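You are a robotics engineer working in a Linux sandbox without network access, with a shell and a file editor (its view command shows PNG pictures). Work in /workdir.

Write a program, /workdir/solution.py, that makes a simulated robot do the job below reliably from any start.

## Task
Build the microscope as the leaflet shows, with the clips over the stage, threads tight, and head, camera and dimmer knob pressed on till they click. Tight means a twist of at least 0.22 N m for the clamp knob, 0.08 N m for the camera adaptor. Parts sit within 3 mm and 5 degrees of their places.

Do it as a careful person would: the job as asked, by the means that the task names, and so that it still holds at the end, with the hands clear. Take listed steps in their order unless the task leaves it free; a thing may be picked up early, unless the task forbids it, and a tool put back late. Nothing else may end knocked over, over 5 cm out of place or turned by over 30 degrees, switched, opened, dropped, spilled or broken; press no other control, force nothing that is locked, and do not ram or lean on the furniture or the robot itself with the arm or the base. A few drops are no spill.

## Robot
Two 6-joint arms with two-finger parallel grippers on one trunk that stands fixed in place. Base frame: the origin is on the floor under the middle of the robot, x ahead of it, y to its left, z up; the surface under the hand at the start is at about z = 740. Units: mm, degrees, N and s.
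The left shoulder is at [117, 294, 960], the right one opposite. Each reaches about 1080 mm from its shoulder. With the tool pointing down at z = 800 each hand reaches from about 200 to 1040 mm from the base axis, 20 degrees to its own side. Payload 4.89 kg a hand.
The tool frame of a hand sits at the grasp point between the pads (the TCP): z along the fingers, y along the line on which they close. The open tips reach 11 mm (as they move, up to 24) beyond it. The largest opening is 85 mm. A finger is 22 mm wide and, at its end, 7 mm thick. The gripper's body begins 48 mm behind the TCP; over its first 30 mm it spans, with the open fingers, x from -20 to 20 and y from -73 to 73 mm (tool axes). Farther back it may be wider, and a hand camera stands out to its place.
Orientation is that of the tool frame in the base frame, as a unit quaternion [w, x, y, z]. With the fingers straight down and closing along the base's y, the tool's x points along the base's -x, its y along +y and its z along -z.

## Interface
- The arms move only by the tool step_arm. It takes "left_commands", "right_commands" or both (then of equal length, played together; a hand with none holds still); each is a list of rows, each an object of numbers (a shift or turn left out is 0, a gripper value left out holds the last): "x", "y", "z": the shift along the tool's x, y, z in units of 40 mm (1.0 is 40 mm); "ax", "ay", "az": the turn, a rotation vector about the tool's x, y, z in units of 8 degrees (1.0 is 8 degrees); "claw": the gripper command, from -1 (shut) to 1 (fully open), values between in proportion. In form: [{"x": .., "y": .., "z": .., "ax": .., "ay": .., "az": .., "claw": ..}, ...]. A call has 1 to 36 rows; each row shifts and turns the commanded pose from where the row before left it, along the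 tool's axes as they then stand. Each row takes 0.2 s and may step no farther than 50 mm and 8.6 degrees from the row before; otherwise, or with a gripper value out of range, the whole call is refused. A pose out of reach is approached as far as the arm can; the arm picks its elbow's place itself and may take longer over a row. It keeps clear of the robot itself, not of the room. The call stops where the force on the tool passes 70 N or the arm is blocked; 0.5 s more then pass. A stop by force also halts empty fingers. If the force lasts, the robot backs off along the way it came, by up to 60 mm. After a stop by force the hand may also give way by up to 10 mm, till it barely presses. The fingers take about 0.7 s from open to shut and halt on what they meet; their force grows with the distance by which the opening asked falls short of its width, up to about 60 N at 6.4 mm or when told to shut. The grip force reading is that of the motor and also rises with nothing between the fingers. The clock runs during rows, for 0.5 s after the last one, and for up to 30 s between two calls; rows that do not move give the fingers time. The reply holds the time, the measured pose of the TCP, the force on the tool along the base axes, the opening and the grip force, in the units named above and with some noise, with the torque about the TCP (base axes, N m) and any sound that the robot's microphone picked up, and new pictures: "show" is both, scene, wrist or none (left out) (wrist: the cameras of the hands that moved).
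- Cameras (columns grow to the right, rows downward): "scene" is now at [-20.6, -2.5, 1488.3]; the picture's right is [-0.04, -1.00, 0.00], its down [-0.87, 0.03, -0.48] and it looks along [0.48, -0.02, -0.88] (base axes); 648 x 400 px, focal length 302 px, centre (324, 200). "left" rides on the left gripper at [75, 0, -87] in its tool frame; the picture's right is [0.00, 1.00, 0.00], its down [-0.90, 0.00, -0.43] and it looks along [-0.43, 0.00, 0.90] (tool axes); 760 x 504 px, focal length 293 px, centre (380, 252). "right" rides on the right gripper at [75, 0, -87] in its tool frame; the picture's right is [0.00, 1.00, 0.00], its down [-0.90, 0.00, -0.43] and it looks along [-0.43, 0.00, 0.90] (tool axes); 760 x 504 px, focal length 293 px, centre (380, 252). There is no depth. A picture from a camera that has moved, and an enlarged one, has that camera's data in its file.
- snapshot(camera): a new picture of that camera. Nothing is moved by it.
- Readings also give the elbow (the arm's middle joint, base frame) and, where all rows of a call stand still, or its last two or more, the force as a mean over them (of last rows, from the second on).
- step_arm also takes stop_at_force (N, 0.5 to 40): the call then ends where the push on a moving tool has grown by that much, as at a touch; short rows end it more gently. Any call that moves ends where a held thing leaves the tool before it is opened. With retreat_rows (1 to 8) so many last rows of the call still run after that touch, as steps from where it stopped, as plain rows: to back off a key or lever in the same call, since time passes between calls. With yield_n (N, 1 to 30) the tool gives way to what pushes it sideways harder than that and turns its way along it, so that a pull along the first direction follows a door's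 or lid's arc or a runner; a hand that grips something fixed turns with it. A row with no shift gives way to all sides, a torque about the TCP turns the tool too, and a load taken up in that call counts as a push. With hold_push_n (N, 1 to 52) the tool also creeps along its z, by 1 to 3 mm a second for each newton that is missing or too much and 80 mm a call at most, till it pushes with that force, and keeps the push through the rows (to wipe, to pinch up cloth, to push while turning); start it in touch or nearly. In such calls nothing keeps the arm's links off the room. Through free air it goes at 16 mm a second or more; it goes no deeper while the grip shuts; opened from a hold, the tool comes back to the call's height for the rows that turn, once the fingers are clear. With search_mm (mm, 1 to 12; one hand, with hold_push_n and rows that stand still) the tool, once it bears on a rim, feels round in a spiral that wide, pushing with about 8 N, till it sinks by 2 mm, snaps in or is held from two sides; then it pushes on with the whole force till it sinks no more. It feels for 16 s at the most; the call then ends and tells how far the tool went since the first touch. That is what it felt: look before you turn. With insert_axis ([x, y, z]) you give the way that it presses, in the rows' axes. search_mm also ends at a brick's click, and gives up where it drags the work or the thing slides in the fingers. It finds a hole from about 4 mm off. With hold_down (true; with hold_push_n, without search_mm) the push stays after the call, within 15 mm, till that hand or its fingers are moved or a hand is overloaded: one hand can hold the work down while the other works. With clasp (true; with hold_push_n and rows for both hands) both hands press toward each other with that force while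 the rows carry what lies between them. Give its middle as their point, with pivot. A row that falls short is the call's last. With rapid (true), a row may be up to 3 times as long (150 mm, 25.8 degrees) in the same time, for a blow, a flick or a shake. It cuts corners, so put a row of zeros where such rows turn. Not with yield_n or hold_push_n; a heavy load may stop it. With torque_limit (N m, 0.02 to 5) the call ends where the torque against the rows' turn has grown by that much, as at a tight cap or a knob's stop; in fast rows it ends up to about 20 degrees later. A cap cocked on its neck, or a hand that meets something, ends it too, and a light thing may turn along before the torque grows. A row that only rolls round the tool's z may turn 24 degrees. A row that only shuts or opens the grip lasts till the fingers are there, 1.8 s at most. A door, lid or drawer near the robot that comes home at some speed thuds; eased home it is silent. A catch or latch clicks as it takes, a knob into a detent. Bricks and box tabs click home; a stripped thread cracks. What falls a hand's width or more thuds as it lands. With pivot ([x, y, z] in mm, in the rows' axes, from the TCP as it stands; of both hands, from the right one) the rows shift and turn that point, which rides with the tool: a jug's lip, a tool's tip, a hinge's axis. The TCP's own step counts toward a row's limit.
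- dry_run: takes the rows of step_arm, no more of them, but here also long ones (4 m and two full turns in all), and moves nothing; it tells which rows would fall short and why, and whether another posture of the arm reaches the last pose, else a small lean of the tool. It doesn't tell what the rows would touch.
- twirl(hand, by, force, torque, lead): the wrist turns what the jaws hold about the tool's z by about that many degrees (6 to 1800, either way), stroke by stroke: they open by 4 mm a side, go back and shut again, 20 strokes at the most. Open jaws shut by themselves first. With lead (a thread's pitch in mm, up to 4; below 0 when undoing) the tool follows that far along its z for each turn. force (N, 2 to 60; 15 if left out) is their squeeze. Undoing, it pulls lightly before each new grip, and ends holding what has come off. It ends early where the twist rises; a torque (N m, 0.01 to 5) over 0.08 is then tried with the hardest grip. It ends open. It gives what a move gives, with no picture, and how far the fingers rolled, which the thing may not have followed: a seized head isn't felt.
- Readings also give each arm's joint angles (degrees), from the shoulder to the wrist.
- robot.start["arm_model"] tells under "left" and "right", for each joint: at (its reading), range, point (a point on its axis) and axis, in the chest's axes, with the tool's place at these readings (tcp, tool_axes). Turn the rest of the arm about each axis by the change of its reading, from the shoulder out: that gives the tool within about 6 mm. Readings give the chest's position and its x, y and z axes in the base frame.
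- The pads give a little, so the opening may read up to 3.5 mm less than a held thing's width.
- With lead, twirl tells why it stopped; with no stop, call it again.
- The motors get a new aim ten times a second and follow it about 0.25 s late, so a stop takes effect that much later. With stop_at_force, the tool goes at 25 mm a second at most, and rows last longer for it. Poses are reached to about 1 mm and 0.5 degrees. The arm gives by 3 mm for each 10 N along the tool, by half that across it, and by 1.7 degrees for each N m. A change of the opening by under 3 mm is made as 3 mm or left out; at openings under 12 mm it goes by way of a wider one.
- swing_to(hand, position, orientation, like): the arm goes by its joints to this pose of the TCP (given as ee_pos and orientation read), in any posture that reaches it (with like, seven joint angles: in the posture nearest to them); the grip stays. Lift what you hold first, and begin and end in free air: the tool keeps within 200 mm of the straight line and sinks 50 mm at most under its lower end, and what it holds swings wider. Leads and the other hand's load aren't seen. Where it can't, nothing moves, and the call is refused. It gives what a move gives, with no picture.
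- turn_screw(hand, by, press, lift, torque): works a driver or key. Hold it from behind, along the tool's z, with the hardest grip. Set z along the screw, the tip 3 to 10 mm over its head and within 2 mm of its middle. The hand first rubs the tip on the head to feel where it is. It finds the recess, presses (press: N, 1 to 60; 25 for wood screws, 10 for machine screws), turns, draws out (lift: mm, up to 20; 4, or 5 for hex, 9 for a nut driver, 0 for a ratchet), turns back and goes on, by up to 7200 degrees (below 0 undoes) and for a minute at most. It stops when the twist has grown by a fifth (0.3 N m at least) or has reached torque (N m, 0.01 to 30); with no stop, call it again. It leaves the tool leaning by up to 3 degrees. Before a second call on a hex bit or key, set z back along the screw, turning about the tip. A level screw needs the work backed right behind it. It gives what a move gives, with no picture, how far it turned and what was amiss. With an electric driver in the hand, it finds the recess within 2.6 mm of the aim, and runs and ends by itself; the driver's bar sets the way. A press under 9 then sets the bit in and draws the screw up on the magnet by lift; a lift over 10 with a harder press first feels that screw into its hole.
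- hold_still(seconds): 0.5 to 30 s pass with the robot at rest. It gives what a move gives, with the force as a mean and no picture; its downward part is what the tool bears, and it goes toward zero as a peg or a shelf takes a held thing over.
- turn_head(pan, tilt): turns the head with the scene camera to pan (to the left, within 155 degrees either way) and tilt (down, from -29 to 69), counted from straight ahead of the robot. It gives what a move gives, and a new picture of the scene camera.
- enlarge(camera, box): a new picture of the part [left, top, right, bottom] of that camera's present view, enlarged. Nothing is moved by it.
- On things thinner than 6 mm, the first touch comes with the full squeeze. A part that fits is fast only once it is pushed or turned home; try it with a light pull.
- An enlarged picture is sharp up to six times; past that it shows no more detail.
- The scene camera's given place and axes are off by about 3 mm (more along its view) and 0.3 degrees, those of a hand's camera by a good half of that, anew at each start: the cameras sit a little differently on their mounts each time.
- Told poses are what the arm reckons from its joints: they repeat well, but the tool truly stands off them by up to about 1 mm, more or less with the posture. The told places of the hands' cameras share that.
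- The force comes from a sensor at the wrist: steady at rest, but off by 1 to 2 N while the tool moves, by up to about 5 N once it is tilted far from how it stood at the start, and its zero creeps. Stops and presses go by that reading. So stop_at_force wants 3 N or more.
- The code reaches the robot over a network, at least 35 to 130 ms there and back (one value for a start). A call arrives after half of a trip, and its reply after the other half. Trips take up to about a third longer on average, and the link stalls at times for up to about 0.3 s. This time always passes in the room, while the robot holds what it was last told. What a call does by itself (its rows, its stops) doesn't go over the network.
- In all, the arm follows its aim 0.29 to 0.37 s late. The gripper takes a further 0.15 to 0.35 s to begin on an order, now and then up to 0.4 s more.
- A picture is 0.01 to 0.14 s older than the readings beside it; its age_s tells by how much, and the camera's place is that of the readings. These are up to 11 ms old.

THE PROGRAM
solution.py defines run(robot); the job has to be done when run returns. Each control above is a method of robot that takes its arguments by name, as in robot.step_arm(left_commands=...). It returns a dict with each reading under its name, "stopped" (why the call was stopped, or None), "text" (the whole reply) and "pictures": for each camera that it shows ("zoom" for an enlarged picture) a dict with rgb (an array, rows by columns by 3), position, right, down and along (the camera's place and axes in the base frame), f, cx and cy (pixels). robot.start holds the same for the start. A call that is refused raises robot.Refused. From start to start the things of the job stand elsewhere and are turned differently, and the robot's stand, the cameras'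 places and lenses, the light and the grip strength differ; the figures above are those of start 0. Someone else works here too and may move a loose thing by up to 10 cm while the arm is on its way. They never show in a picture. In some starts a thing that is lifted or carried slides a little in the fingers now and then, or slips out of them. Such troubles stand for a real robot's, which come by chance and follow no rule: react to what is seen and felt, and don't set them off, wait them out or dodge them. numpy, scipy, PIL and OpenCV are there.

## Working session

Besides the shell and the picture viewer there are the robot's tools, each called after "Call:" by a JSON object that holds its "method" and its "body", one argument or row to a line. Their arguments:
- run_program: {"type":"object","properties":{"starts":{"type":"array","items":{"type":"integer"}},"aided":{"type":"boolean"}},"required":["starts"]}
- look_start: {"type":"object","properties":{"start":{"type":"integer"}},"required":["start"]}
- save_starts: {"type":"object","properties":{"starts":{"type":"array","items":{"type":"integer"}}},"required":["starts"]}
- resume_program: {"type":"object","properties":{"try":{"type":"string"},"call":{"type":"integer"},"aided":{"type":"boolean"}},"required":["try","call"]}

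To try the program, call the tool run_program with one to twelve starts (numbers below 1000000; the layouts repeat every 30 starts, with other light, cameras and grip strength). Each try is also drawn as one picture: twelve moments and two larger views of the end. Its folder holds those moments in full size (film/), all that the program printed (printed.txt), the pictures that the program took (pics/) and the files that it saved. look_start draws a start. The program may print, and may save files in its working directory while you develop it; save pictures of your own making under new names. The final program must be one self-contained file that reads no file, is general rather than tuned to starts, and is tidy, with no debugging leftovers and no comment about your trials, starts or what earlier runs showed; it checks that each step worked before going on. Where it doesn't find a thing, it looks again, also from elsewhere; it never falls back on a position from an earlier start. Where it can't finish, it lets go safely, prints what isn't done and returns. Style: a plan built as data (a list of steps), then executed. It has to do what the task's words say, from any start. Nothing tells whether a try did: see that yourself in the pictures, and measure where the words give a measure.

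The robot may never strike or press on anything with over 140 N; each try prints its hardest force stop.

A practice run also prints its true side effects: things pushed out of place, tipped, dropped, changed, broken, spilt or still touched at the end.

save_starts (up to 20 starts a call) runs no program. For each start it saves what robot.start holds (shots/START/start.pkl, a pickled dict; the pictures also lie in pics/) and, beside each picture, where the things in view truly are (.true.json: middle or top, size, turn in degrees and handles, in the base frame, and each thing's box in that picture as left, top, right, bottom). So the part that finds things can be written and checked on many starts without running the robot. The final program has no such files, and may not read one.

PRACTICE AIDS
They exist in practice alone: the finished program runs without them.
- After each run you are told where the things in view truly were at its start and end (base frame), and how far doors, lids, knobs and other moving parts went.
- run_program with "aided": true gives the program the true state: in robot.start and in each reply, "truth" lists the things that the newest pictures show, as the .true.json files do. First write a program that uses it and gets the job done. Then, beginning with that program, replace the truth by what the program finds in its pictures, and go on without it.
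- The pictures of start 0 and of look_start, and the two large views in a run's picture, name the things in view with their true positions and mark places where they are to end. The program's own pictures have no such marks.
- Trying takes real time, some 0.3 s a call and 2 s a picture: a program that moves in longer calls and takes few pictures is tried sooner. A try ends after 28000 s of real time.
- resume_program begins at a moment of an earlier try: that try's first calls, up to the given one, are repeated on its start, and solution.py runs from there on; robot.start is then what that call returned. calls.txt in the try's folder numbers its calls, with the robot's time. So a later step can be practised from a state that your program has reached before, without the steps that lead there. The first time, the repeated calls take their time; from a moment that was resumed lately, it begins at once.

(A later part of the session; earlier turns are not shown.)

View /workdir/tmp/a.png

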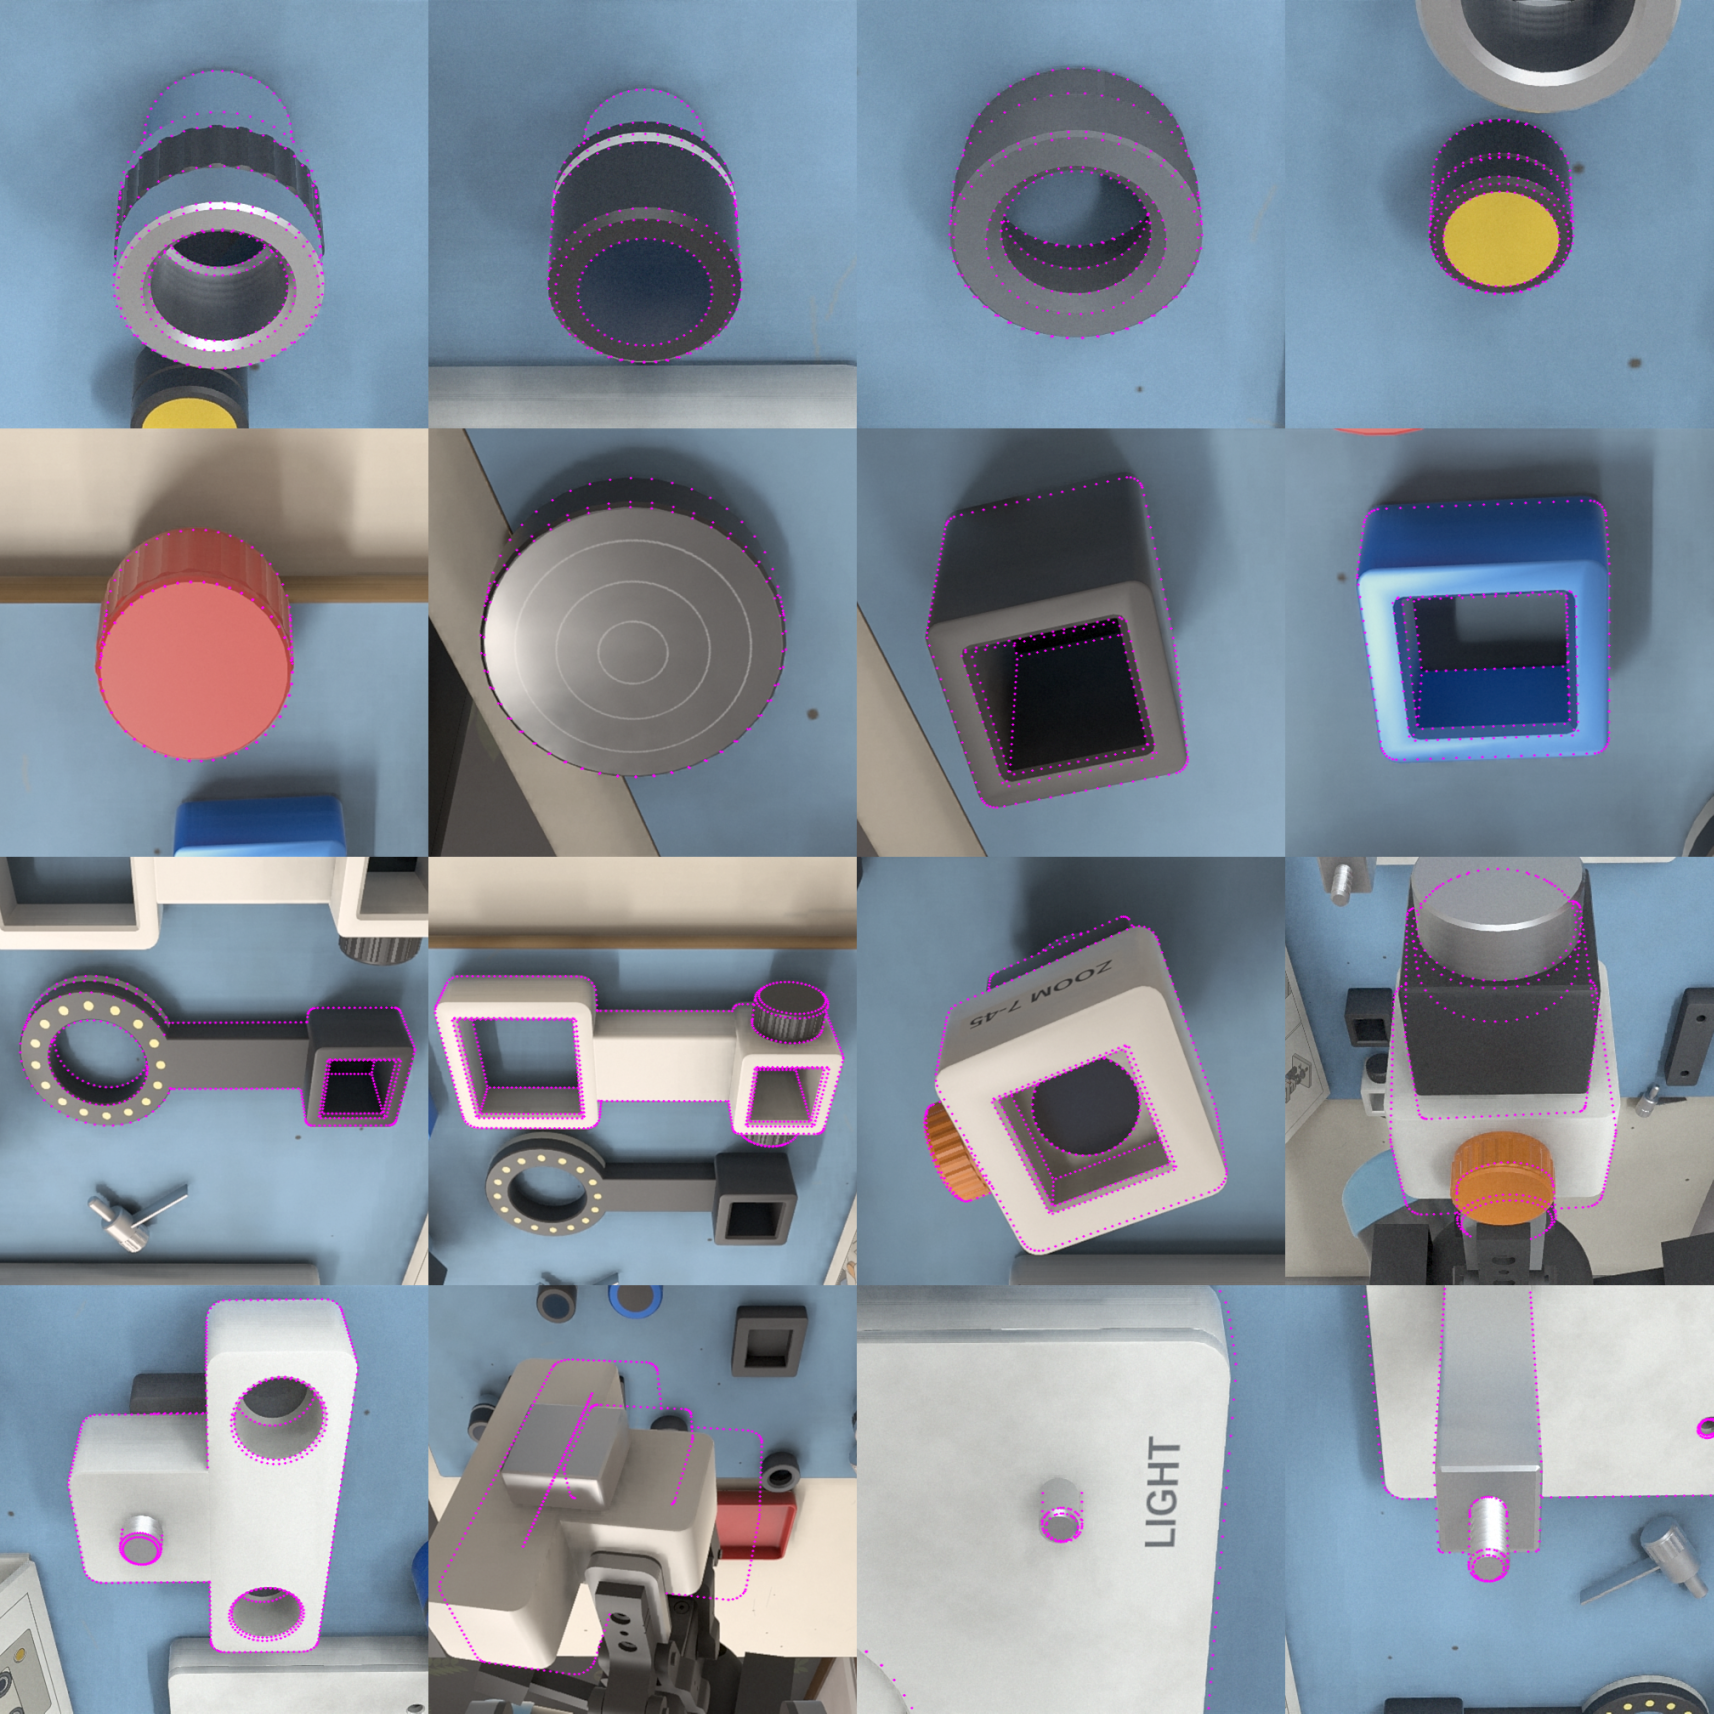

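```bash
cd /workdir; ls -la; wc -l src/*.py
```

```text
total 52
drwxr-xr-x  9 agent agent 4096 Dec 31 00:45 .
drwxr-xr-x 22 root  root  4096 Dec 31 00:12 ..
drwxr-xr-x  2 agent agent 4096 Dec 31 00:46 dev
drwxr-xr-x  2 agent agent 4096 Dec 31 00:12 pics
drwxr-xr-x 12 agent agent 4096 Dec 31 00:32 runs
drwxr-xr-x 22 agent agent 4096 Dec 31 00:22 shots
-rw-r--r--  1 agent agent 7160 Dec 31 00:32 solution.py
drwxr-xr-x  2 agent agent 4096 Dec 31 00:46 src
drwxr-xr-x  3 agent agent 4096 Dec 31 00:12 start0
-rw-r--r--  1 agent agent  525 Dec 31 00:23 tile.py
drwxr-xr-x  2 agent agent 4096 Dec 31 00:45 tmp
  111 src/a_geo.py
  236 src/b_shape.py
   78 src/c_kit.py
   34 src/c_zhand.py
  189 src/d_view.py
  648 total
```

```bash
cd /workdir; cat src/a_geo.py src/b_shape.py
```

```text
import itertools
import math
from dataclasses import dataclass, field

import cv2
import numpy as np
from scipy import ndimage
from scipy.spatial import ConvexHull, cKDTree
from scipy.spatial.transform import Rotation

# ---------------------------------------------------------------------------
# Geometry: poses are 4 x 4 matrices, lengths mm, angles degrees
# ---------------------------------------------------------------------------

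X, Y, Z = np.eye(3)


def unit(v):
    v = np.asarray(v, float)
    return v / np.maximum(np.linalg.norm(v, axis=-1, keepdims=True), 1e-12)


def pose(rotation=None, position=(0, 0, 0)):
    T = np.eye(4)
    if rotation is not None:
        T[:3, :3] = rotation
    T[:3, 3] = position
    return T


def shift(x=0.0, y=0.0, z=0.0):
    return pose(None, (x, y, z))


def turn(axis, degrees):
    return pose(Rotation.from_rotvec(unit(axis) * math.radians(degrees)).as_matrix())


def moved(T, by):
    """T shifted by a vector in the outer frame."""
    return pose(T[:3, :3], T[:3, 3] + by)


def turned(T, rotation, about):
    """T turned in the outer frame about a point."""
    R = rotation[:3, :3]
    return pose(R @ T[:3, :3], R @ (T[:3, 3] - about) + about)


def inverse(T):
    return pose(T[:3, :3].T, -T[:3, :3].T @ T[:3, 3])


def apply(T, points):
    """Points through one pose, or through a stack of poses."""
    points = np.asarray(points, float)
    if T.ndim == 2:
        return points @ T[:3, :3].T + T[:3, 3]
    return points @ T[:, :3, :3].transpose(0, 2, 1) + T[:, None, :3, 3]


def rotvec(R):
    return Rotation.from_matrix(R[..., :3, :3]).as_rotvec(degrees=True)


def angle(a, b):
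    return math.degrees(math.acos(np.clip(unit(a) @ unit(b), -1, 1)))


def align(a, b):
    """The smallest turn that takes direction a to direction b."""
    axis = np.cross(unit(a), unit(b))
    if np.linalg.norm(axis) < 1e-9:
        axis = np.cross(a, X if abs(unit(a)[0]) < 0.9 else Y)
    return turn(axis, angle(a, b))


def heading(v):
    return math.degrees(math.atan2(v[1], v[0]))


def bearing(degrees):
    return np.array([math.cos(math.radians(degrees)), math.sin(math.radians(degrees)), 0.0])


def wrap(degrees, period=360.0):
    return (degrees + period / 2) % period - period / 2


def gap(A, B):
    """Distance and angle between two poses."""
    return (float(np.linalg.norm(A[:3, 3] - B[:3, 3])),
            float(np.linalg.norm(rotvec(A[:3, :3].T @ B[:3, :3]))))


def frame(z, y, position=(0, 0, 0)):
    """The pose with this z axis and its y axis as near to y as it can be."""
    z = unit(z)
    x = unit(np.cross(y, z))
    return pose(np.column_stack([x, np.cross(z, x), z]), position)


def between(A, B, fractions):
    """Poses on the straight way from A to B."""
    s = np.asarray(fractions, float)[:, None]
    out = np.tile(np.eye(4), (len(s), 1, 1))
    out[:, :3, 3] = A[:3, 3] + s * (B[:3, 3] - A[:3, 3])
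    way = rotvec(A[:3, :3].T @ B[:3, :3])
    out[:, :3, :3] = A[:3, :3] @ Rotation.from_rotvec(s * way, degrees=True).as_matrix()
    return out


# ---------------------------------------------------------------------------
# Shapes: profiles swept round a point (turned parts) or a rectangle (boxes)
# ---------------------------------------------------------------------------

MATERIALS = ("black", "grey", "glass", "white", "steel", "red", "blue", "brass",
             "yellow", "orange", "mat", "table", "other")
BLACK, GREY, GLASS, WHITE, STEEL, RED, BLUE, BRASS, YELLOW, ORANGE, MAT, TABLE, OTHER = range(13)


class Solid:
    """A profile swept round a core rectangle, or cut out of its shape's other solids.

    The profile is a closed list of (offset from the core, height[, material from here on])
    that runs outward along the bottom, up the outside and inward along the top.
    """

    def __init__(self, profile, core=(0, 0), at=None, cut=False):
        self.outline = np.array([p[:2] for p in profile], float)
        self.materials = list(itertools.accumulate(
            profile[1:], lambda last, p: p[2] if len(p) > 2 else last, initial=profile[0][2]))
        self.core = np.array(core, float)
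        self.at = np.eye(4) if at is None else at
        self.back = inverse(self.at).astype(np.float32)
        self.cut = cut
        self.hub = -self.core.min()
        self._tabulate()

    def _tabulate(self):
        outline = self.outline.copy()
        outline[outline[:, 0] <= self.hub, 0] -= 50
        self.low = (self.outline.min(0) - (0, 6) - (6 * (self.outline[:, 0].min() > self.hub), 0))
        span = self.outline.max(0) + 6 - self.low
        self.step = max(0.06, math.sqrt(span.prod() / 250e3))
        inside = np.zeros(np.ceil(span / self.step).astype(int)[::-1], np.uint8)
        corners = np.round(((outline - self.low) / self.step - 0.5) * 16).astype(np.int32)
        cv2.fillPoly(inside, [corners], 1, shift=4)
        outward, inward = (cv2.distanceTransform(m, cv2.DIST_L2, cv2.DIST_MASK_PRECISE)
                           for m in (1 - inside, inside))
        self.table = ((outward - np.maximum(inward - 1, 0)) * self.step).astype(np.float32)

    def distance(self, points):
        p = points @ self.back[:3, :3].T + self.back[:3, 3]
        a = np.abs(p[..., 0]) - np.float32(self.core[0])
        b = np.abs(p[..., 1]) - np.float32(self.core[1])
        d = np.sqrt(np.maximum(a, 0) ** 2 + np.maximum(b, 0) ** 2) + np.minimum(np.maximum(a, b), 0)
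        u = (d - float(self.low[0])) / self.step
        v = (p[..., 2] - float(self.low[1])) / self.step
        rows, columns = self.table.shape
        i, j = np.clip(u, 0, columns - 0.5), np.clip(v, 0, rows - 0.5)
        beyond = np.sqrt((u - i) ** 2 + (v - j) ** 2) * self.step
        return self.table[j.astype(np.int32), i.astype(np.int32)] + beyond

    def _stations(self, spacing):
        """Round the outline: a place on the core (-1..1 each way) and the outward direction."""
        stations = []
        corners = [(1, 1), (-1, 1), (-1, -1), (1, -1)]
        arc = 6 if self.core.any() else 12
        for k, corner in enumerate(corners):
            stations += [(*corner, 90 * (k + i / arc)) for i in range(arc)]
            count = math.ceil(2 * self.core[k % 2] / spacing)
            ahead = np.subtract(corners[(k + 1) % 4], corner)
            stations += [(*(corner + ahead * i / count), 90 * (k + 1)) for i in range(count)]
        return np.array(stations + [(1, 1, 360)], float)

    def mesh(self, spacing):
        """Faces (middle, normal, area, material) and edges (middle, way, normals, crease)."""
        ends = np.roll(self.outline, -1, 0)
        way = unit(ends - self.outline)
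        stations = self._stations(spacing)
        phi = np.radians(stations[:, 2])
        out = np.column_stack([np.cos(phi), np.sin(phi)])
        between_stations = unit(out[:-1] + out[1:])
        flip = -1 if self.cut else 1

        def ring(d, z):
            flat = stations[:, :2] * (self.core + min(d, 0)) + max(d, 0) * out
            return np.column_stack([flat, np.full(len(flat), z)])

        def normals(k):
            rise = np.full(len(between_stations), -way[k, 0])
            return flip * np.column_stack([between_stations * way[k, 1], rise])

        faces, edges = [], []
        for k, (start, end) in enumerate(zip(self.outline, ends)):
            if max(start[0], end[0]) <= self.hub:
                continue
            count = math.ceil(np.linalg.norm(end - start) / spacing - 1e-6)
            rings = [ring(*(start + (end - start) * i / count)) for i in range(count + 1)]
            normal, ones = normals(k), np.ones(len(out) - 1)
            crease = way[k] @ way[k - 1] < 0.88 or self.materials[k] != self.materials[k - 1]
            edges.append(((rings[0][1:] + rings[0][:-1]) / 2, np.diff(rings[0], axis=0),
                          normals(k - 1), normal, ones * crease))
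            sharp = (stations[:-1, 2] % 90 == 45) & (max(start[0], end[0]) < 0.3)
            for lower, upper in zip(rings, rings[1:]):
                middle, along = (lower + upper) / 2, (upper - lower)[:-1]
                area = np.linalg.norm(np.cross(np.diff(middle, axis=0), along), axis=1)
                faces.append(((middle[1:] + middle[:-1]) / 2, normal, area, ones * self.materials[k]))
                if abs(way[k, 1]) > 0.1:
                    edges.append((middle[:-1], along, np.roll(normal, 1, 0), normal, sharp))
        faces, edges = ([np.concatenate(column) for column in zip(*rows)] for rows in (faces, edges))
        R = self.at[:3, :3].T
        return ([apply(self.at, faces[0]), faces[1] @ R, faces[2], faces[3].astype(int)],
                [apply(self.at, edges[0]), edges[1] @ R, edges[2] @ R, edges[3] @ R, edges[4] > 0])


def lathe(*profile, at=None, cut=False):
    return Solid(profile, at=at, cut=cut)


def disc(radius, bottom, top, material, chamfer=0.0, at=None):
    c = max(chamfer, 0.01)
    return lathe((0, bottom, material), (radius - c, bottom), (radius, bottom + c), (radius, top - c),
                 (radius - c, top), (0, top), at=at)


def bore(radius, bottom, top, material, at=None, chamfer=0.01, floor=None):
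    """A blind hole from above; the rim is at top."""
    return lathe((0, bottom, material if floor is None else floor), (radius, bottom, material),
                 (radius, top - chamfer), (radius + chamfer, top), (radius + chamfer, top + 3, OTHER),
                 (0, top + 3), at=at, cut=True)


def block(size, bottom, top, material, corner=0.0, fillet=0.0, at=None, hole=None, floor=None,
          chamfer=0.8):
    """A box with rounded corners and edges, and a square hole through it or down to a floor."""
    core = np.array(size) / 2 - corner
    arc = np.radians([0, 11, 33.5, 56.5, 79, 90]) if fillet else np.zeros(1)
    profile = [(corner - fillet * (1 - math.sin(a)), bottom + fillet * (1 - math.cos(a))) for a in arc]
    profile += [(d, top + bottom - z) for d, z in reversed(profile)]
    hub = -core.min()
    if hole is None:
        profile = [(hub, bottom), *profile, (hub, top)]
    else:
        d = hole / 2 + hub
        profile += [(d + chamfer, top), (d, top - chamfer)]
        if floor is None:
            profile += [(d, bottom + chamfer), (d + chamfer, bottom)]
        else:
            profile = [(hub, bottom), *profile, (d, floor), (hub, floor)]
    return Solid([(*profile[0], material), *profile[1:]], core, at)


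def thin_out(points, spacing):
    """Indices of about one point in each cell of this size."""
    return np.unique(np.round(points / spacing), axis=0, return_index=True)[1]


class Shape:
    """Solids that make one rigid thing, with samples of its surface and its edges.

    symmetry is the turn about z that leaves it as it was: 0 for a round thing.
    """

    def __init__(self, name, solids, symmetry=360, spacing=2.0):
        self.name, self.symmetry = name, symmetry
        self.solids = sorted(solids, key=lambda solid: solid.cut)
        meshes = [solid.mesh(spacing) for solid in self.solids]
        self.hulls = [(solid, edges[0][ConvexHull(edges[0], qhull_options="QJ").vertices])
                      for solid, (_, edges) in zip(self.solids, meshes) if not solid.cut]
        faces, edges = ([np.concatenate(column) for column in zip(*rows)] for rows in zip(*meshes))
        keep = self._exposed(faces[0], faces[1]) & (faces[2] > 1e-3)
        self.points, self.normals, self.areas, self.materials = (a[keep] for a in faces)
        keep = self._exposed(edges[0], unit(edges[2] + edges[3])) & (np.abs(edges[1]).sum(1) > 0.05)
        self.edges, self.ways, self.before, self.after, self.creases = (a[keep] for a in edges)
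        self.low, self.high = self.edges.min(0), self.edges.max(0)
        self.middle = (self.low + self.high) / 2
        self.radius = float(np.linalg.norm(self.edges - self.middle, axis=1).max())
        self.corners = self.edges[ConvexHull(self.edges).vertices]
        self.skin = self.edges[thin_out(self.edges, max(3.0, spacing))]
        self.aspects = {}

    def _exposed(self, points, normals):
        depth = 0.1 + 2 * max(solid.step for solid in self.solids)
        return (np.abs(self.distance(points)) < depth) & (self.distance(points + 3 * depth * normals) > 0)

    def distance(self, points):
        """Signed distance from the surface, in the shape's own frame."""
        points = np.asarray(points, np.float32)
        d = self.solids[0].distance(points)
        for solid in self.solids[1:]:
            d = np.maximum(d, -solid.distance(points)) if solid.cut else np.minimum(d, solid.distance(points))
        return d

    def hides(self, points, eye):
        """Which points the shape hides from the eye; both are given in its own frame."""
        toward = unit(eye - points)
        along = np.einsum("ij,ij->i", self.middle - points, toward)
        half = self.radius ** 2 - ((self.middle - points) ** 2).sum(1) + along ** 2
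        half = np.sqrt(np.maximum(half, 0))
        at = np.maximum(along - half, 0.2)
        end = np.minimum(along + half, np.linalg.norm(eye - points, axis=1))
        hidden = np.zeros(len(points), bool)
        live = np.flatnonzero(at < end)
        while len(live):
            steps = at[live, None] + np.arange(6) * (0.25 + 0.06 * np.minimum(at[live, None], 20))
            d = self.distance(points[live, None] + steps[..., None] * toward[live, None])
            hidden[live] = d.min(1) < -0.02
            at[live] = steps[:, -1] + np.maximum(d[:, -1], 0.4)
            live = live[~hidden[live] & (at[live] < end[live])]
        return hidden

    def outline(self, eye, most, rng):
        """Indices of up to most edge samples that show from the eye, evenly spread."""
        toward = unit(eye - self.edges)
        facing = (self.before * toward).sum(1) * (self.after * toward).sum(1)
        length = np.linalg.norm(np.cross(self.ways, toward), axis=1) * (self.creases | (facing < 0))
        chosen = np.unique(spread(length, 4 * most, rng))
        lifted = self.edges[chosen] + 0.15 * unit(self.before[chosen] + self.after[chosen])
        chosen = chosen[~self.hides(lifted, eye)]
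        return chosen[spread(np.ones(len(chosen)), most, rng)] if len(chosen) > most else chosen


def spread(weights, count, rng):
    """count indices, each as often as its weight asks."""
    total = np.cumsum(weights)
    return np.searchsorted(total, (np.arange(count) + rng.uniform(0.1, 0.9, count)) * total[-1] / count)


@dataclass(eq=False)
class Body:
    """A shape at a pose."""
    shape: Shape
    T: np.ndarray

    @property
    def middle(self):
        return apply(self.T, self.shape.middle)

    def distance(self, points):
        return self.shape.distance(apply(inverse(self.T), points))

    def hides(self, points, eye):
        back = inverse(self.T)
        return self.shape.hides(apply(back, points), apply(back, eye))
```

```bash
cd /workdir; cat src/c_kit.py src/c_zhand.py src/d_view.py
```

```text
# ---------------------------------------------------------------------------
# The kit. Each part stands on z = 0 as it does in the finished microscope;
# x runs from the stage to the column, y to the left.
# ---------------------------------------------------------------------------

SIDEWAYS = turn(X, 90)      # takes a solid's z to -y
DECK = 20.0                 # the top of the base plate
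COLUMN = 95.0               # from the optical axis to the column
CLIP_HOLES = ((26.0, 50.0), (26.0, -50.0))
DIMMER_PIN = (-54.0, -49.0)


def sleeve(height, material):
    return block((34, 34), 0, height, material, 3, 2.5, shift(COLUMN), hole=22.8)


def make_kit():
    shapes = [
        Shape("base", [
            block((210, 150), 0, DECK, WHITE, 8, 2, shift(25)),
            block((22, 22), DECK, 140, STEEL, 1, 1, shift(COLUMN)),
            disc(4, 140, 160, STEEL, 0.8, shift(COLUMN)),
            disc(3, DECK - 1, DECK + 9, STEEL, 0.6, shift(*DIMMER_PIN)),
            bore(28.5, DECK - 4, DECK, WHITE),
            *(bore(3.3, DECK - 15, DECK, STEEL, shift(*hole), 0.6) for hole in CLIP_HOLES)], spacing=3),
        Shape("dimmer knob", [lathe(
            (0, 9, BLACK), (3.1, 9), (3.1, 0.6), (3.7, 0), (9.5, 0), (10, 0.5), (10, 14.2), (9.2, 15),
            (8.3, 15, YELLOW), (0, 15))], 0),
        Shape("stage plate", [lathe(
            (0, 0, BLACK), (27, 0), (28, 1), (28, 11), (27, 12), (0, 12))], 0),
        Shape("stage clip", [
            lathe((0, 0, STEEL), (2.3, 0), (3, 0.7), (3, 14), (6.3, 14), (7, 14.7), (7, 26.5), (7.3, 26.6),
                  (7.3, 35), (6.3, 36), (0, 36)),
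            block((34, 9), -0.6, 0.6, STEEL, at=shift(23, 0, 22) @ turn(Y, 4))], spacing=1.5),
        Shape("long spacer", [block((34, 34), 0, 40, BLACK, 3, 2.5, hole=22.8)], 90),
        Shape("ring light", [
            lathe((17, 0, WHITE), (29, 0), (29, 4, BLACK), (29, 11), (28, 12), (18, 12), (17, 11)),
            block((52, 20), 0, 12, BLACK, 1, 1, shift(53)), sleeve(28, BLACK)]),
        Shape("short spacer", [block((34, 34), 0, 16, BLUE, 3, 2.5, hole=22.8)], 90),
        Shape("focus arm", [
            block((54, 54), 0, 20, WHITE, 5, 2.5, hole=41),
            block((54, 26), 0, 20, WHITE, 2, 2, shift(52.5)), sleeve(36, WHITE),
            *(disc(13, 18, 28, BLACK, 1, shift(COLUMN, 0, 20) @ turn(X, side)) for side in (90, -90))]),
        Shape("column washer", [lathe(
            (5.2, 0, BRASS), (15.2, 0), (16, 0.8), (16, 7.2), (15.2, 8), (5.2, 8), (4.4, 7.2), (4.4, 0.8))], 0),
        Shape("clamp knob", [lathe(
            (0, 15, RED), (4, 15), (4, 0.8), (4.8, 0), (16, 0), (17, 1), (17, 20), (16, 21), (0, 21))], 0),
        Shape("zoom body", [
            disc(17, 0, 12, STEEL, 1), block((40, 40), 12, 40, BLACK, 2, 1.5),
            block((54, 54), 40, 74, WHITE, 5, 4, hole=31, floor=62), disc(12.5, 62, 62.4, GLASS),
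            disc(12, 27, 38, ORANGE, 1, shift(0, 0, 54) @ SIDEWAYS)]),
        Shape("head", [
            block((30, 30), 0, 11, STEEL, 2, 1), block((40, 40), 11, 42, WHITE, 4, 2, shift(16)),
            block((38, 110), 11, 42, WHITE, 5, 2, shift(-22)), disc(5, 41, 51, STEEL, 0.8, shift(16)),
            *(bore(11.3, 26, 42, WHITE, shift(-22, side), 0.8, GLASS) for side in (35, -35))]),
        Shape("camera adaptor", [lathe(
            (0, 12, STEEL), (5, 12), (5, 0.8), (5.8, 0), (14, 0), (15, 1), (15, 25), (14, 26), (8, 26, BLACK),
            (8, 36), (7, 37), (5, 37, GLASS), (0, 37))], 0),
        Shape("camera", [lathe(
            (0, 12, BLUE), (8.2, 12), (8.2, 0.8), (9, 0), (17.2, 0), (18, 0.8), (18, 25, BLACK), (18, 30, BLUE),
            (18, 36.5), (16.5, 38), (12, 38, BLACK), (0, 38))], 0),
        Shape("eye tube", [lathe(
            (0, 0, STEEL), (10.2, 0), (11, 0.8), (11, 16), (13, 16), (13.7, 16.7), (13.7, 20, BLACK), (14, 20.1),
            (14, 29.9), (13.7, 30, STEEL), (13.7, 37.2), (12.9, 38), (10.2, 38), (9.2, 37), (9.2, 22),
            (7.5, 22, GLASS), (0, 22))], 0),
        Shape("eyepiece", [lathe(
            (0, 0, STEEL), (8.2, 0), (9, 0.8), (9, 15, BLACK), (12.2, 15), (13, 15.8), (13, 18.5, WHITE),
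            (13, 20.5, BLACK), (13, 36), (12, 37), (9, 37, GLASS), (0, 37))], 0),
        Shape("eye cup", [lathe(
            (14, 0, GREY), (16.3, 0), (16.3, 8), (17.5, 8.1), (17.5, 17.2), (16.7, 18), (12, 18), (10.5, 16.5),
            (10.5, 8), (13.3, 8), (13.3, 0.7))], 0),
    ]
    return {shape.name: shape for shape in shapes}


KIT = make_kit()


# ---------------------------------------------------------------------------
# The gripper, in its tool frame
# ---------------------------------------------------------------------------

WIDEST = 85.0
LENS = frame((-0.4304, 0, 0.9026), (-0.9026, 0, -0.4304), (75, 0, -87))
FINGER = Shape("finger", [block((22, 37.5), -6.4, 0, OTHER, 4, at=shift(z=-18.75) @ SIDEWAYS),
                          block((15, 7), -44, -5.5, OTHER, at=shift(y=9.6)),
                          block((30, 31), -58, -42, OTHER, 1, at=shift(y=17))], spacing=3)
INNER_LINK = Shape("inner link", [block((39, 13), -3, 60, OTHER)], spacing=6)
OUTER_LINK = Shape("outer link", [block((30, 16), -7, 60, OTHER)], spacing=6)
PALM = Shape("palm", [block((40, 54), -80, -48, OTHER, 2), block((62, 90), -104, -72, OTHER, 20),
                      disc(39, -145, -95, OTHER), block((28, 42), -126, -77, OTHER, 2, at=shift(-44)),
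                      block((32, 32), -30, -1, OTHER, 2, at=LENS),
                      block((14, 20), 0, 50, OTHER, at=frame((0.9, 0, 0.43), Y, (35, 0, -126)))], spacing=8)


def tip_reach(opening):
    """How far beyond the TCP the finger tips are."""
    return math.sqrt(57.5 ** 2 - (opening / 2 - 5.7) ** 2) - 33.0


def hand_parts(opening, tool=np.eye(4)):
    half, tip = opening / 2, tip_reach(opening)
    swing = math.radians(40) - math.asin((half - 5.7) / 57.5)
    knuckle = np.array([0, 30.6 + 37 * math.cos(swing - 0.2), -83.5 + 37 * math.sin(swing - 0.2)])
    root = np.array([0, 13.2, -77.5])
    side = [(FINGER, shift(0, half, tip)),
            (INNER_LINK, frame((0, half + 7.5, tip - 44.5) - root, Y, root)),
            (OUTER_LINK, frame((0, half + 25.5, tip - 51) - knuckle, Y, knuckle))]
    return [Body(shape, tool @ mirror @ T) for shape, T in side for mirror in (np.eye(4), turn(Z, 180))] + [
        Body(PALM, tool)]


# ---------------------------------------------------------------------------
# Pictures, and fitting a shape's edges to them
# ---------------------------------------------------------------------------

RNG = np.random.default_rng(0)


class Camera:
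    """What is learnt about one camera: how it truly sits on its mount."""

    def __init__(self, name):
        self.name = name
        self.mount = np.eye(4)


class View:
    """One picture, with the things that were in front of it (the robot's own hand)."""

    def __init__(self, picture, camera, screens=()):
        self.rgb = np.ascontiguousarray(picture["rgb"][..., :3])
        self.camera, self.screens = camera, list(screens)
        self.told = frame(picture["along"], picture["down"], picture["position"])
        self.f = picture["f"]
        self.centre = np.array([picture["cx"], picture["cy"]]) - 0.5
        self.size = np.array(self.rgb.shape[1::-1])

    @property
    def T(self):
        return self.told @ self.camera.mount

    @property
    def eye(self):
        return self.T[:3, 3]

    def project(self, points):
        """Pixels and depths of points."""
        c = apply(inverse(self.T), points)
        depth = np.maximum(c[..., 2], 1.0)
        return c[..., :2] * (self.f / depth[..., None]) + self.centre, depth

    def inside(self, pixels, margin=0.0):
        return ((pixels >= margin) & (pixels <= self.size - 1 - margin)).all(-1)

    def toned(self):
        """The picture with its dark tones stretched, so that their edges count too."""
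        curve = np.log(np.arange(256, dtype=np.float32) + 25)
        return cv2.GaussianBlur(curve[self.rgb], (0, 0), 0.8)


class Trace:
    """The edges that a picture shows near those expected of a body."""
    KEPT = 6

    def __init__(self, body, view, tones, screens, reach, most):
        shape, eye = body.shape, view.eye
        chosen = shape.outline(apply(inverse(body.T), eye), most, RNG)
        points = apply(body.T, shape.edges[chosen])
        pixels, depth = view.project(points)
        keep = view.inside(pixels, 3)
        lifted = points + 0.4 * unit(eye - points) + 0.2 * unit(shape.before + shape.after)[chosen] @ body.T[:3, :3].T
        for screen in [*view.screens, *screens]:
            keep[keep] = ~screen.hides(lifted[keep], eye)
        self.view, self.local = view, shape.edges[chosen[keep]]
        self.count = len(self.local)
        if not self.count:
            return
        pixels, self.scale = pixels[keep], depth[keep] / view.f
        ahead = view.project(apply(body.T, self.local + 0.05 * unit(shape.ways[chosen[keep]])))[0]
        along = unit(ahead - pixels)
        self.across = along[:, ::-1] * (1, -1)
        self.start = (pixels * self.across).sum(1)
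        self._find(tones, pixels, along, int(np.clip(reach / self.scale.mean(), 3, 60)))

    def _find(self, tones, pixels, along, reach):
        steps = np.arange(-reach - 2, reach + 3)
        line = pixels[:, None] + steps[:, None] * self.across[:, None]
        width = np.clip(0.35 / self.scale.mean(), 1.0, 2.5)
        rows = [cv2.remap(tones, (line + k * width * along[:, None]).astype(np.float32), None,
                          cv2.INTER_LINEAR, borderMode=cv2.BORDER_REPLICATE) for k in (-1, 0, 1)]
        mean = sum(rows) / 3
        slope = np.linalg.norm(mean[:, 2:] - mean[:, :-2], axis=2) / 2
        aslant = np.linalg.norm(rows[2] - rows[0], axis=2)[:, 2:-2] / (2 * width)
        left, middle, right = slope[:, :-2], slope[:, 1:-1], slope[:, 2:]
        noise = 0.008 + 1.5 * np.percentile(slope, 30)
        strength = np.maximum(middle - 1.5 * aslant, 0) * ((middle > left) & (middle >= right))
        strength = strength ** 2 / (strength ** 2 + (2 * noise) ** 2) * (0.7 + 0.3 * np.tanh(8 * strength))
        offset = steps[2:-2] + 0.5 * (left - right) / np.minimum(left + right - 2 * middle, -1e-6)
        best = np.argsort(-strength, axis=1)[:, :self.KEPT]
        self.strength = np.take_along_axis(strength, best, 1)
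        self.offset = np.take_along_axis(np.clip(offset, -reach - 1, reach + 1), best, 1)

    def match(self, T, blur):
        """For each sample: the way to its edge (mm), the belief in it, its place and its normal."""
        points = apply(T, self.local)
        pixels = self.view.project(points)[0]
        gone = (pixels * self.across).sum(1) - self.start
        misses = (self.offset - gone[:, None]) * self.scale[:, None]
        blur = np.maximum(blur, 0.9 * self.scale)[:, None]
        belief = self.strength * np.exp(-0.5 * (misses / blur) ** 2)
        total = belief.sum(1)
        R = self.view.T[:3, :3]
        slant = ((pixels - self.view.centre) * self.across).sum(1) / self.view.f
        normal = np.column_stack([self.across, -slant]) @ R.T
        return (belief * misses).sum(1) / (total + 1e-9), np.minimum(total, 1.0), points, normal


def twist(step, about):
    """The small motion (shift, turn in radians) about a point."""
    return moved(turned(np.eye(4), Rotation.from_rotvec(step[3:]).as_matrix(), about), step[:3])


def slack(shifts, turns, axes=None):
    """How firmly a pose is known beforehand: mm and degrees along the given axes."""
    sigma = np.concatenate([np.broadcast_to(shifts, 3), np.radians(np.broadcast_to(turns, 3))])
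    R = np.kron(np.eye(2), np.eye(3) if axes is None else axes[:3, :3])
    return R @ np.diag(sigma ** -2.0) @ R.T


@dataclass
class Fit:
    T: np.ndarray
    support: float          # the share of the expected edges that the pictures show
    count: int


def fit_edges(shape, T, views, screens=(), reach=3.0, prior=None, expected=None, most=300):
    """The pose near T at which the shape's edges lie on those of the pictures."""
    prior = slack(20, 30) if prior is None else prior
    expected = T if expected is None else expected
    tones = [view.toned() for view in views]
    blurs = np.geomspace(reach / 2, 0.1, 21).reshape(3, -1)
    for stage in blurs:
        traces = [Trace(Body(shape, T), view, tone, screens, 2 * stage[0] + 0.3, most)
                  for view, tone in zip(views, tones)]
        traces = [trace for trace in traces if trace.count > 5]
        if not traces:
            return Fit(T, 0.0, 0)
        for blur in np.repeat(stage, 2):
            about = apply(T, shape.middle)
            miss, belief, points, normal = (np.concatenate(column) for column in
                                            zip(*(trace.match(T, blur) for trace in traces)))
            J = np.column_stack([normal, np.cross(points - about, normal)])
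            weight = belief / (belief + 0.15) / (12 * (blur ** 2 + 0.04))
            off = np.concatenate([about - apply(expected, shape.middle),
                                  np.radians(rotvec(T[:3, :3] @ expected[:3, :3].T))])
            step = np.linalg.solve((J.T * weight) @ J + prior, J.T @ (weight * miss) - prior @ off)
            T = twist(step, about) @ T
    belief = np.concatenate([trace.match(T, 0.2)[1] for trace in traces])
    return Fit(T, float(belief.mean()), len(belief))


def fit_mounts(bodies, views, screens, reach=4.0):
    """Fit the bodies' poses and the cameras' mounts together to pictures from many sides."""
    cameras = list({view.camera.name: view.camera for view in views}.values())
    tones = [view.toned() for view in views]
    size = 6 * (len(cameras) + len(bodies))
    support = 0.0
    for stage in np.geomspace(reach / 2, 0.12, 24).reshape(4, -1):
        traces = [(k, Trace(body, view, tone, [b for b in [*bodies, *screens] if b is not body],
                            2 * stage[0] + 0.3, 400))
                  for k, body in enumerate(bodies) for view, tone in zip(views, tones)]
        traces = [(k, trace) for k, trace in traces if trace.count > 10]
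        for blur in np.repeat(stage, 2):
            H, g, beliefs = np.eye(size) * 1e-3, np.zeros(size), []
            for c, camera in enumerate(cameras):
                firm = slack(*((3.0, 0.3) if camera.name == "scene" else (1.8, 0.18)))
                off = np.concatenate([camera.mount[:3, 3], np.radians(rotvec(camera.mount))])
                H[6 * c:6 * c + 6, 6 * c:6 * c + 6] += firm
                g[6 * c:6 * c + 6] -= firm @ off
            for k, trace in traces:
                view, body = trace.view, bodies[k]
                miss, belief, points, normal = trace.match(body.T, blur)
                c, b, R = 6 * cameras.index(view.camera), 6 * (len(cameras) + k), view.T[:3, :3]
                J = np.zeros((len(miss), size))
                J[:, c:c + 6] = -np.column_stack([normal @ R, np.cross(points - view.eye, normal) @ R])
                J[:, b:b + 6] = np.column_stack([normal, np.cross(points - body.middle, normal)])
                weight = belief / (belief + 0.15) / (40 * (blur ** 2 + 0.04))
                H += (J.T * weight) @ J
                g += J.T @ (weight * miss)
                beliefs.append(belief)
            steps = np.linalg.solve(H, g).reshape(-1, 6)
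            for camera, step in zip(cameras, steps):
                camera.mount = camera.mount @ twist(step, np.zeros(3))
            for body, step in zip(bodies, steps[len(cameras):]):
                body.T = twist(step, body.middle) @ body.T
            support = float(np.concatenate(beliefs).mean()) if beliefs else 0.0
    return support
```

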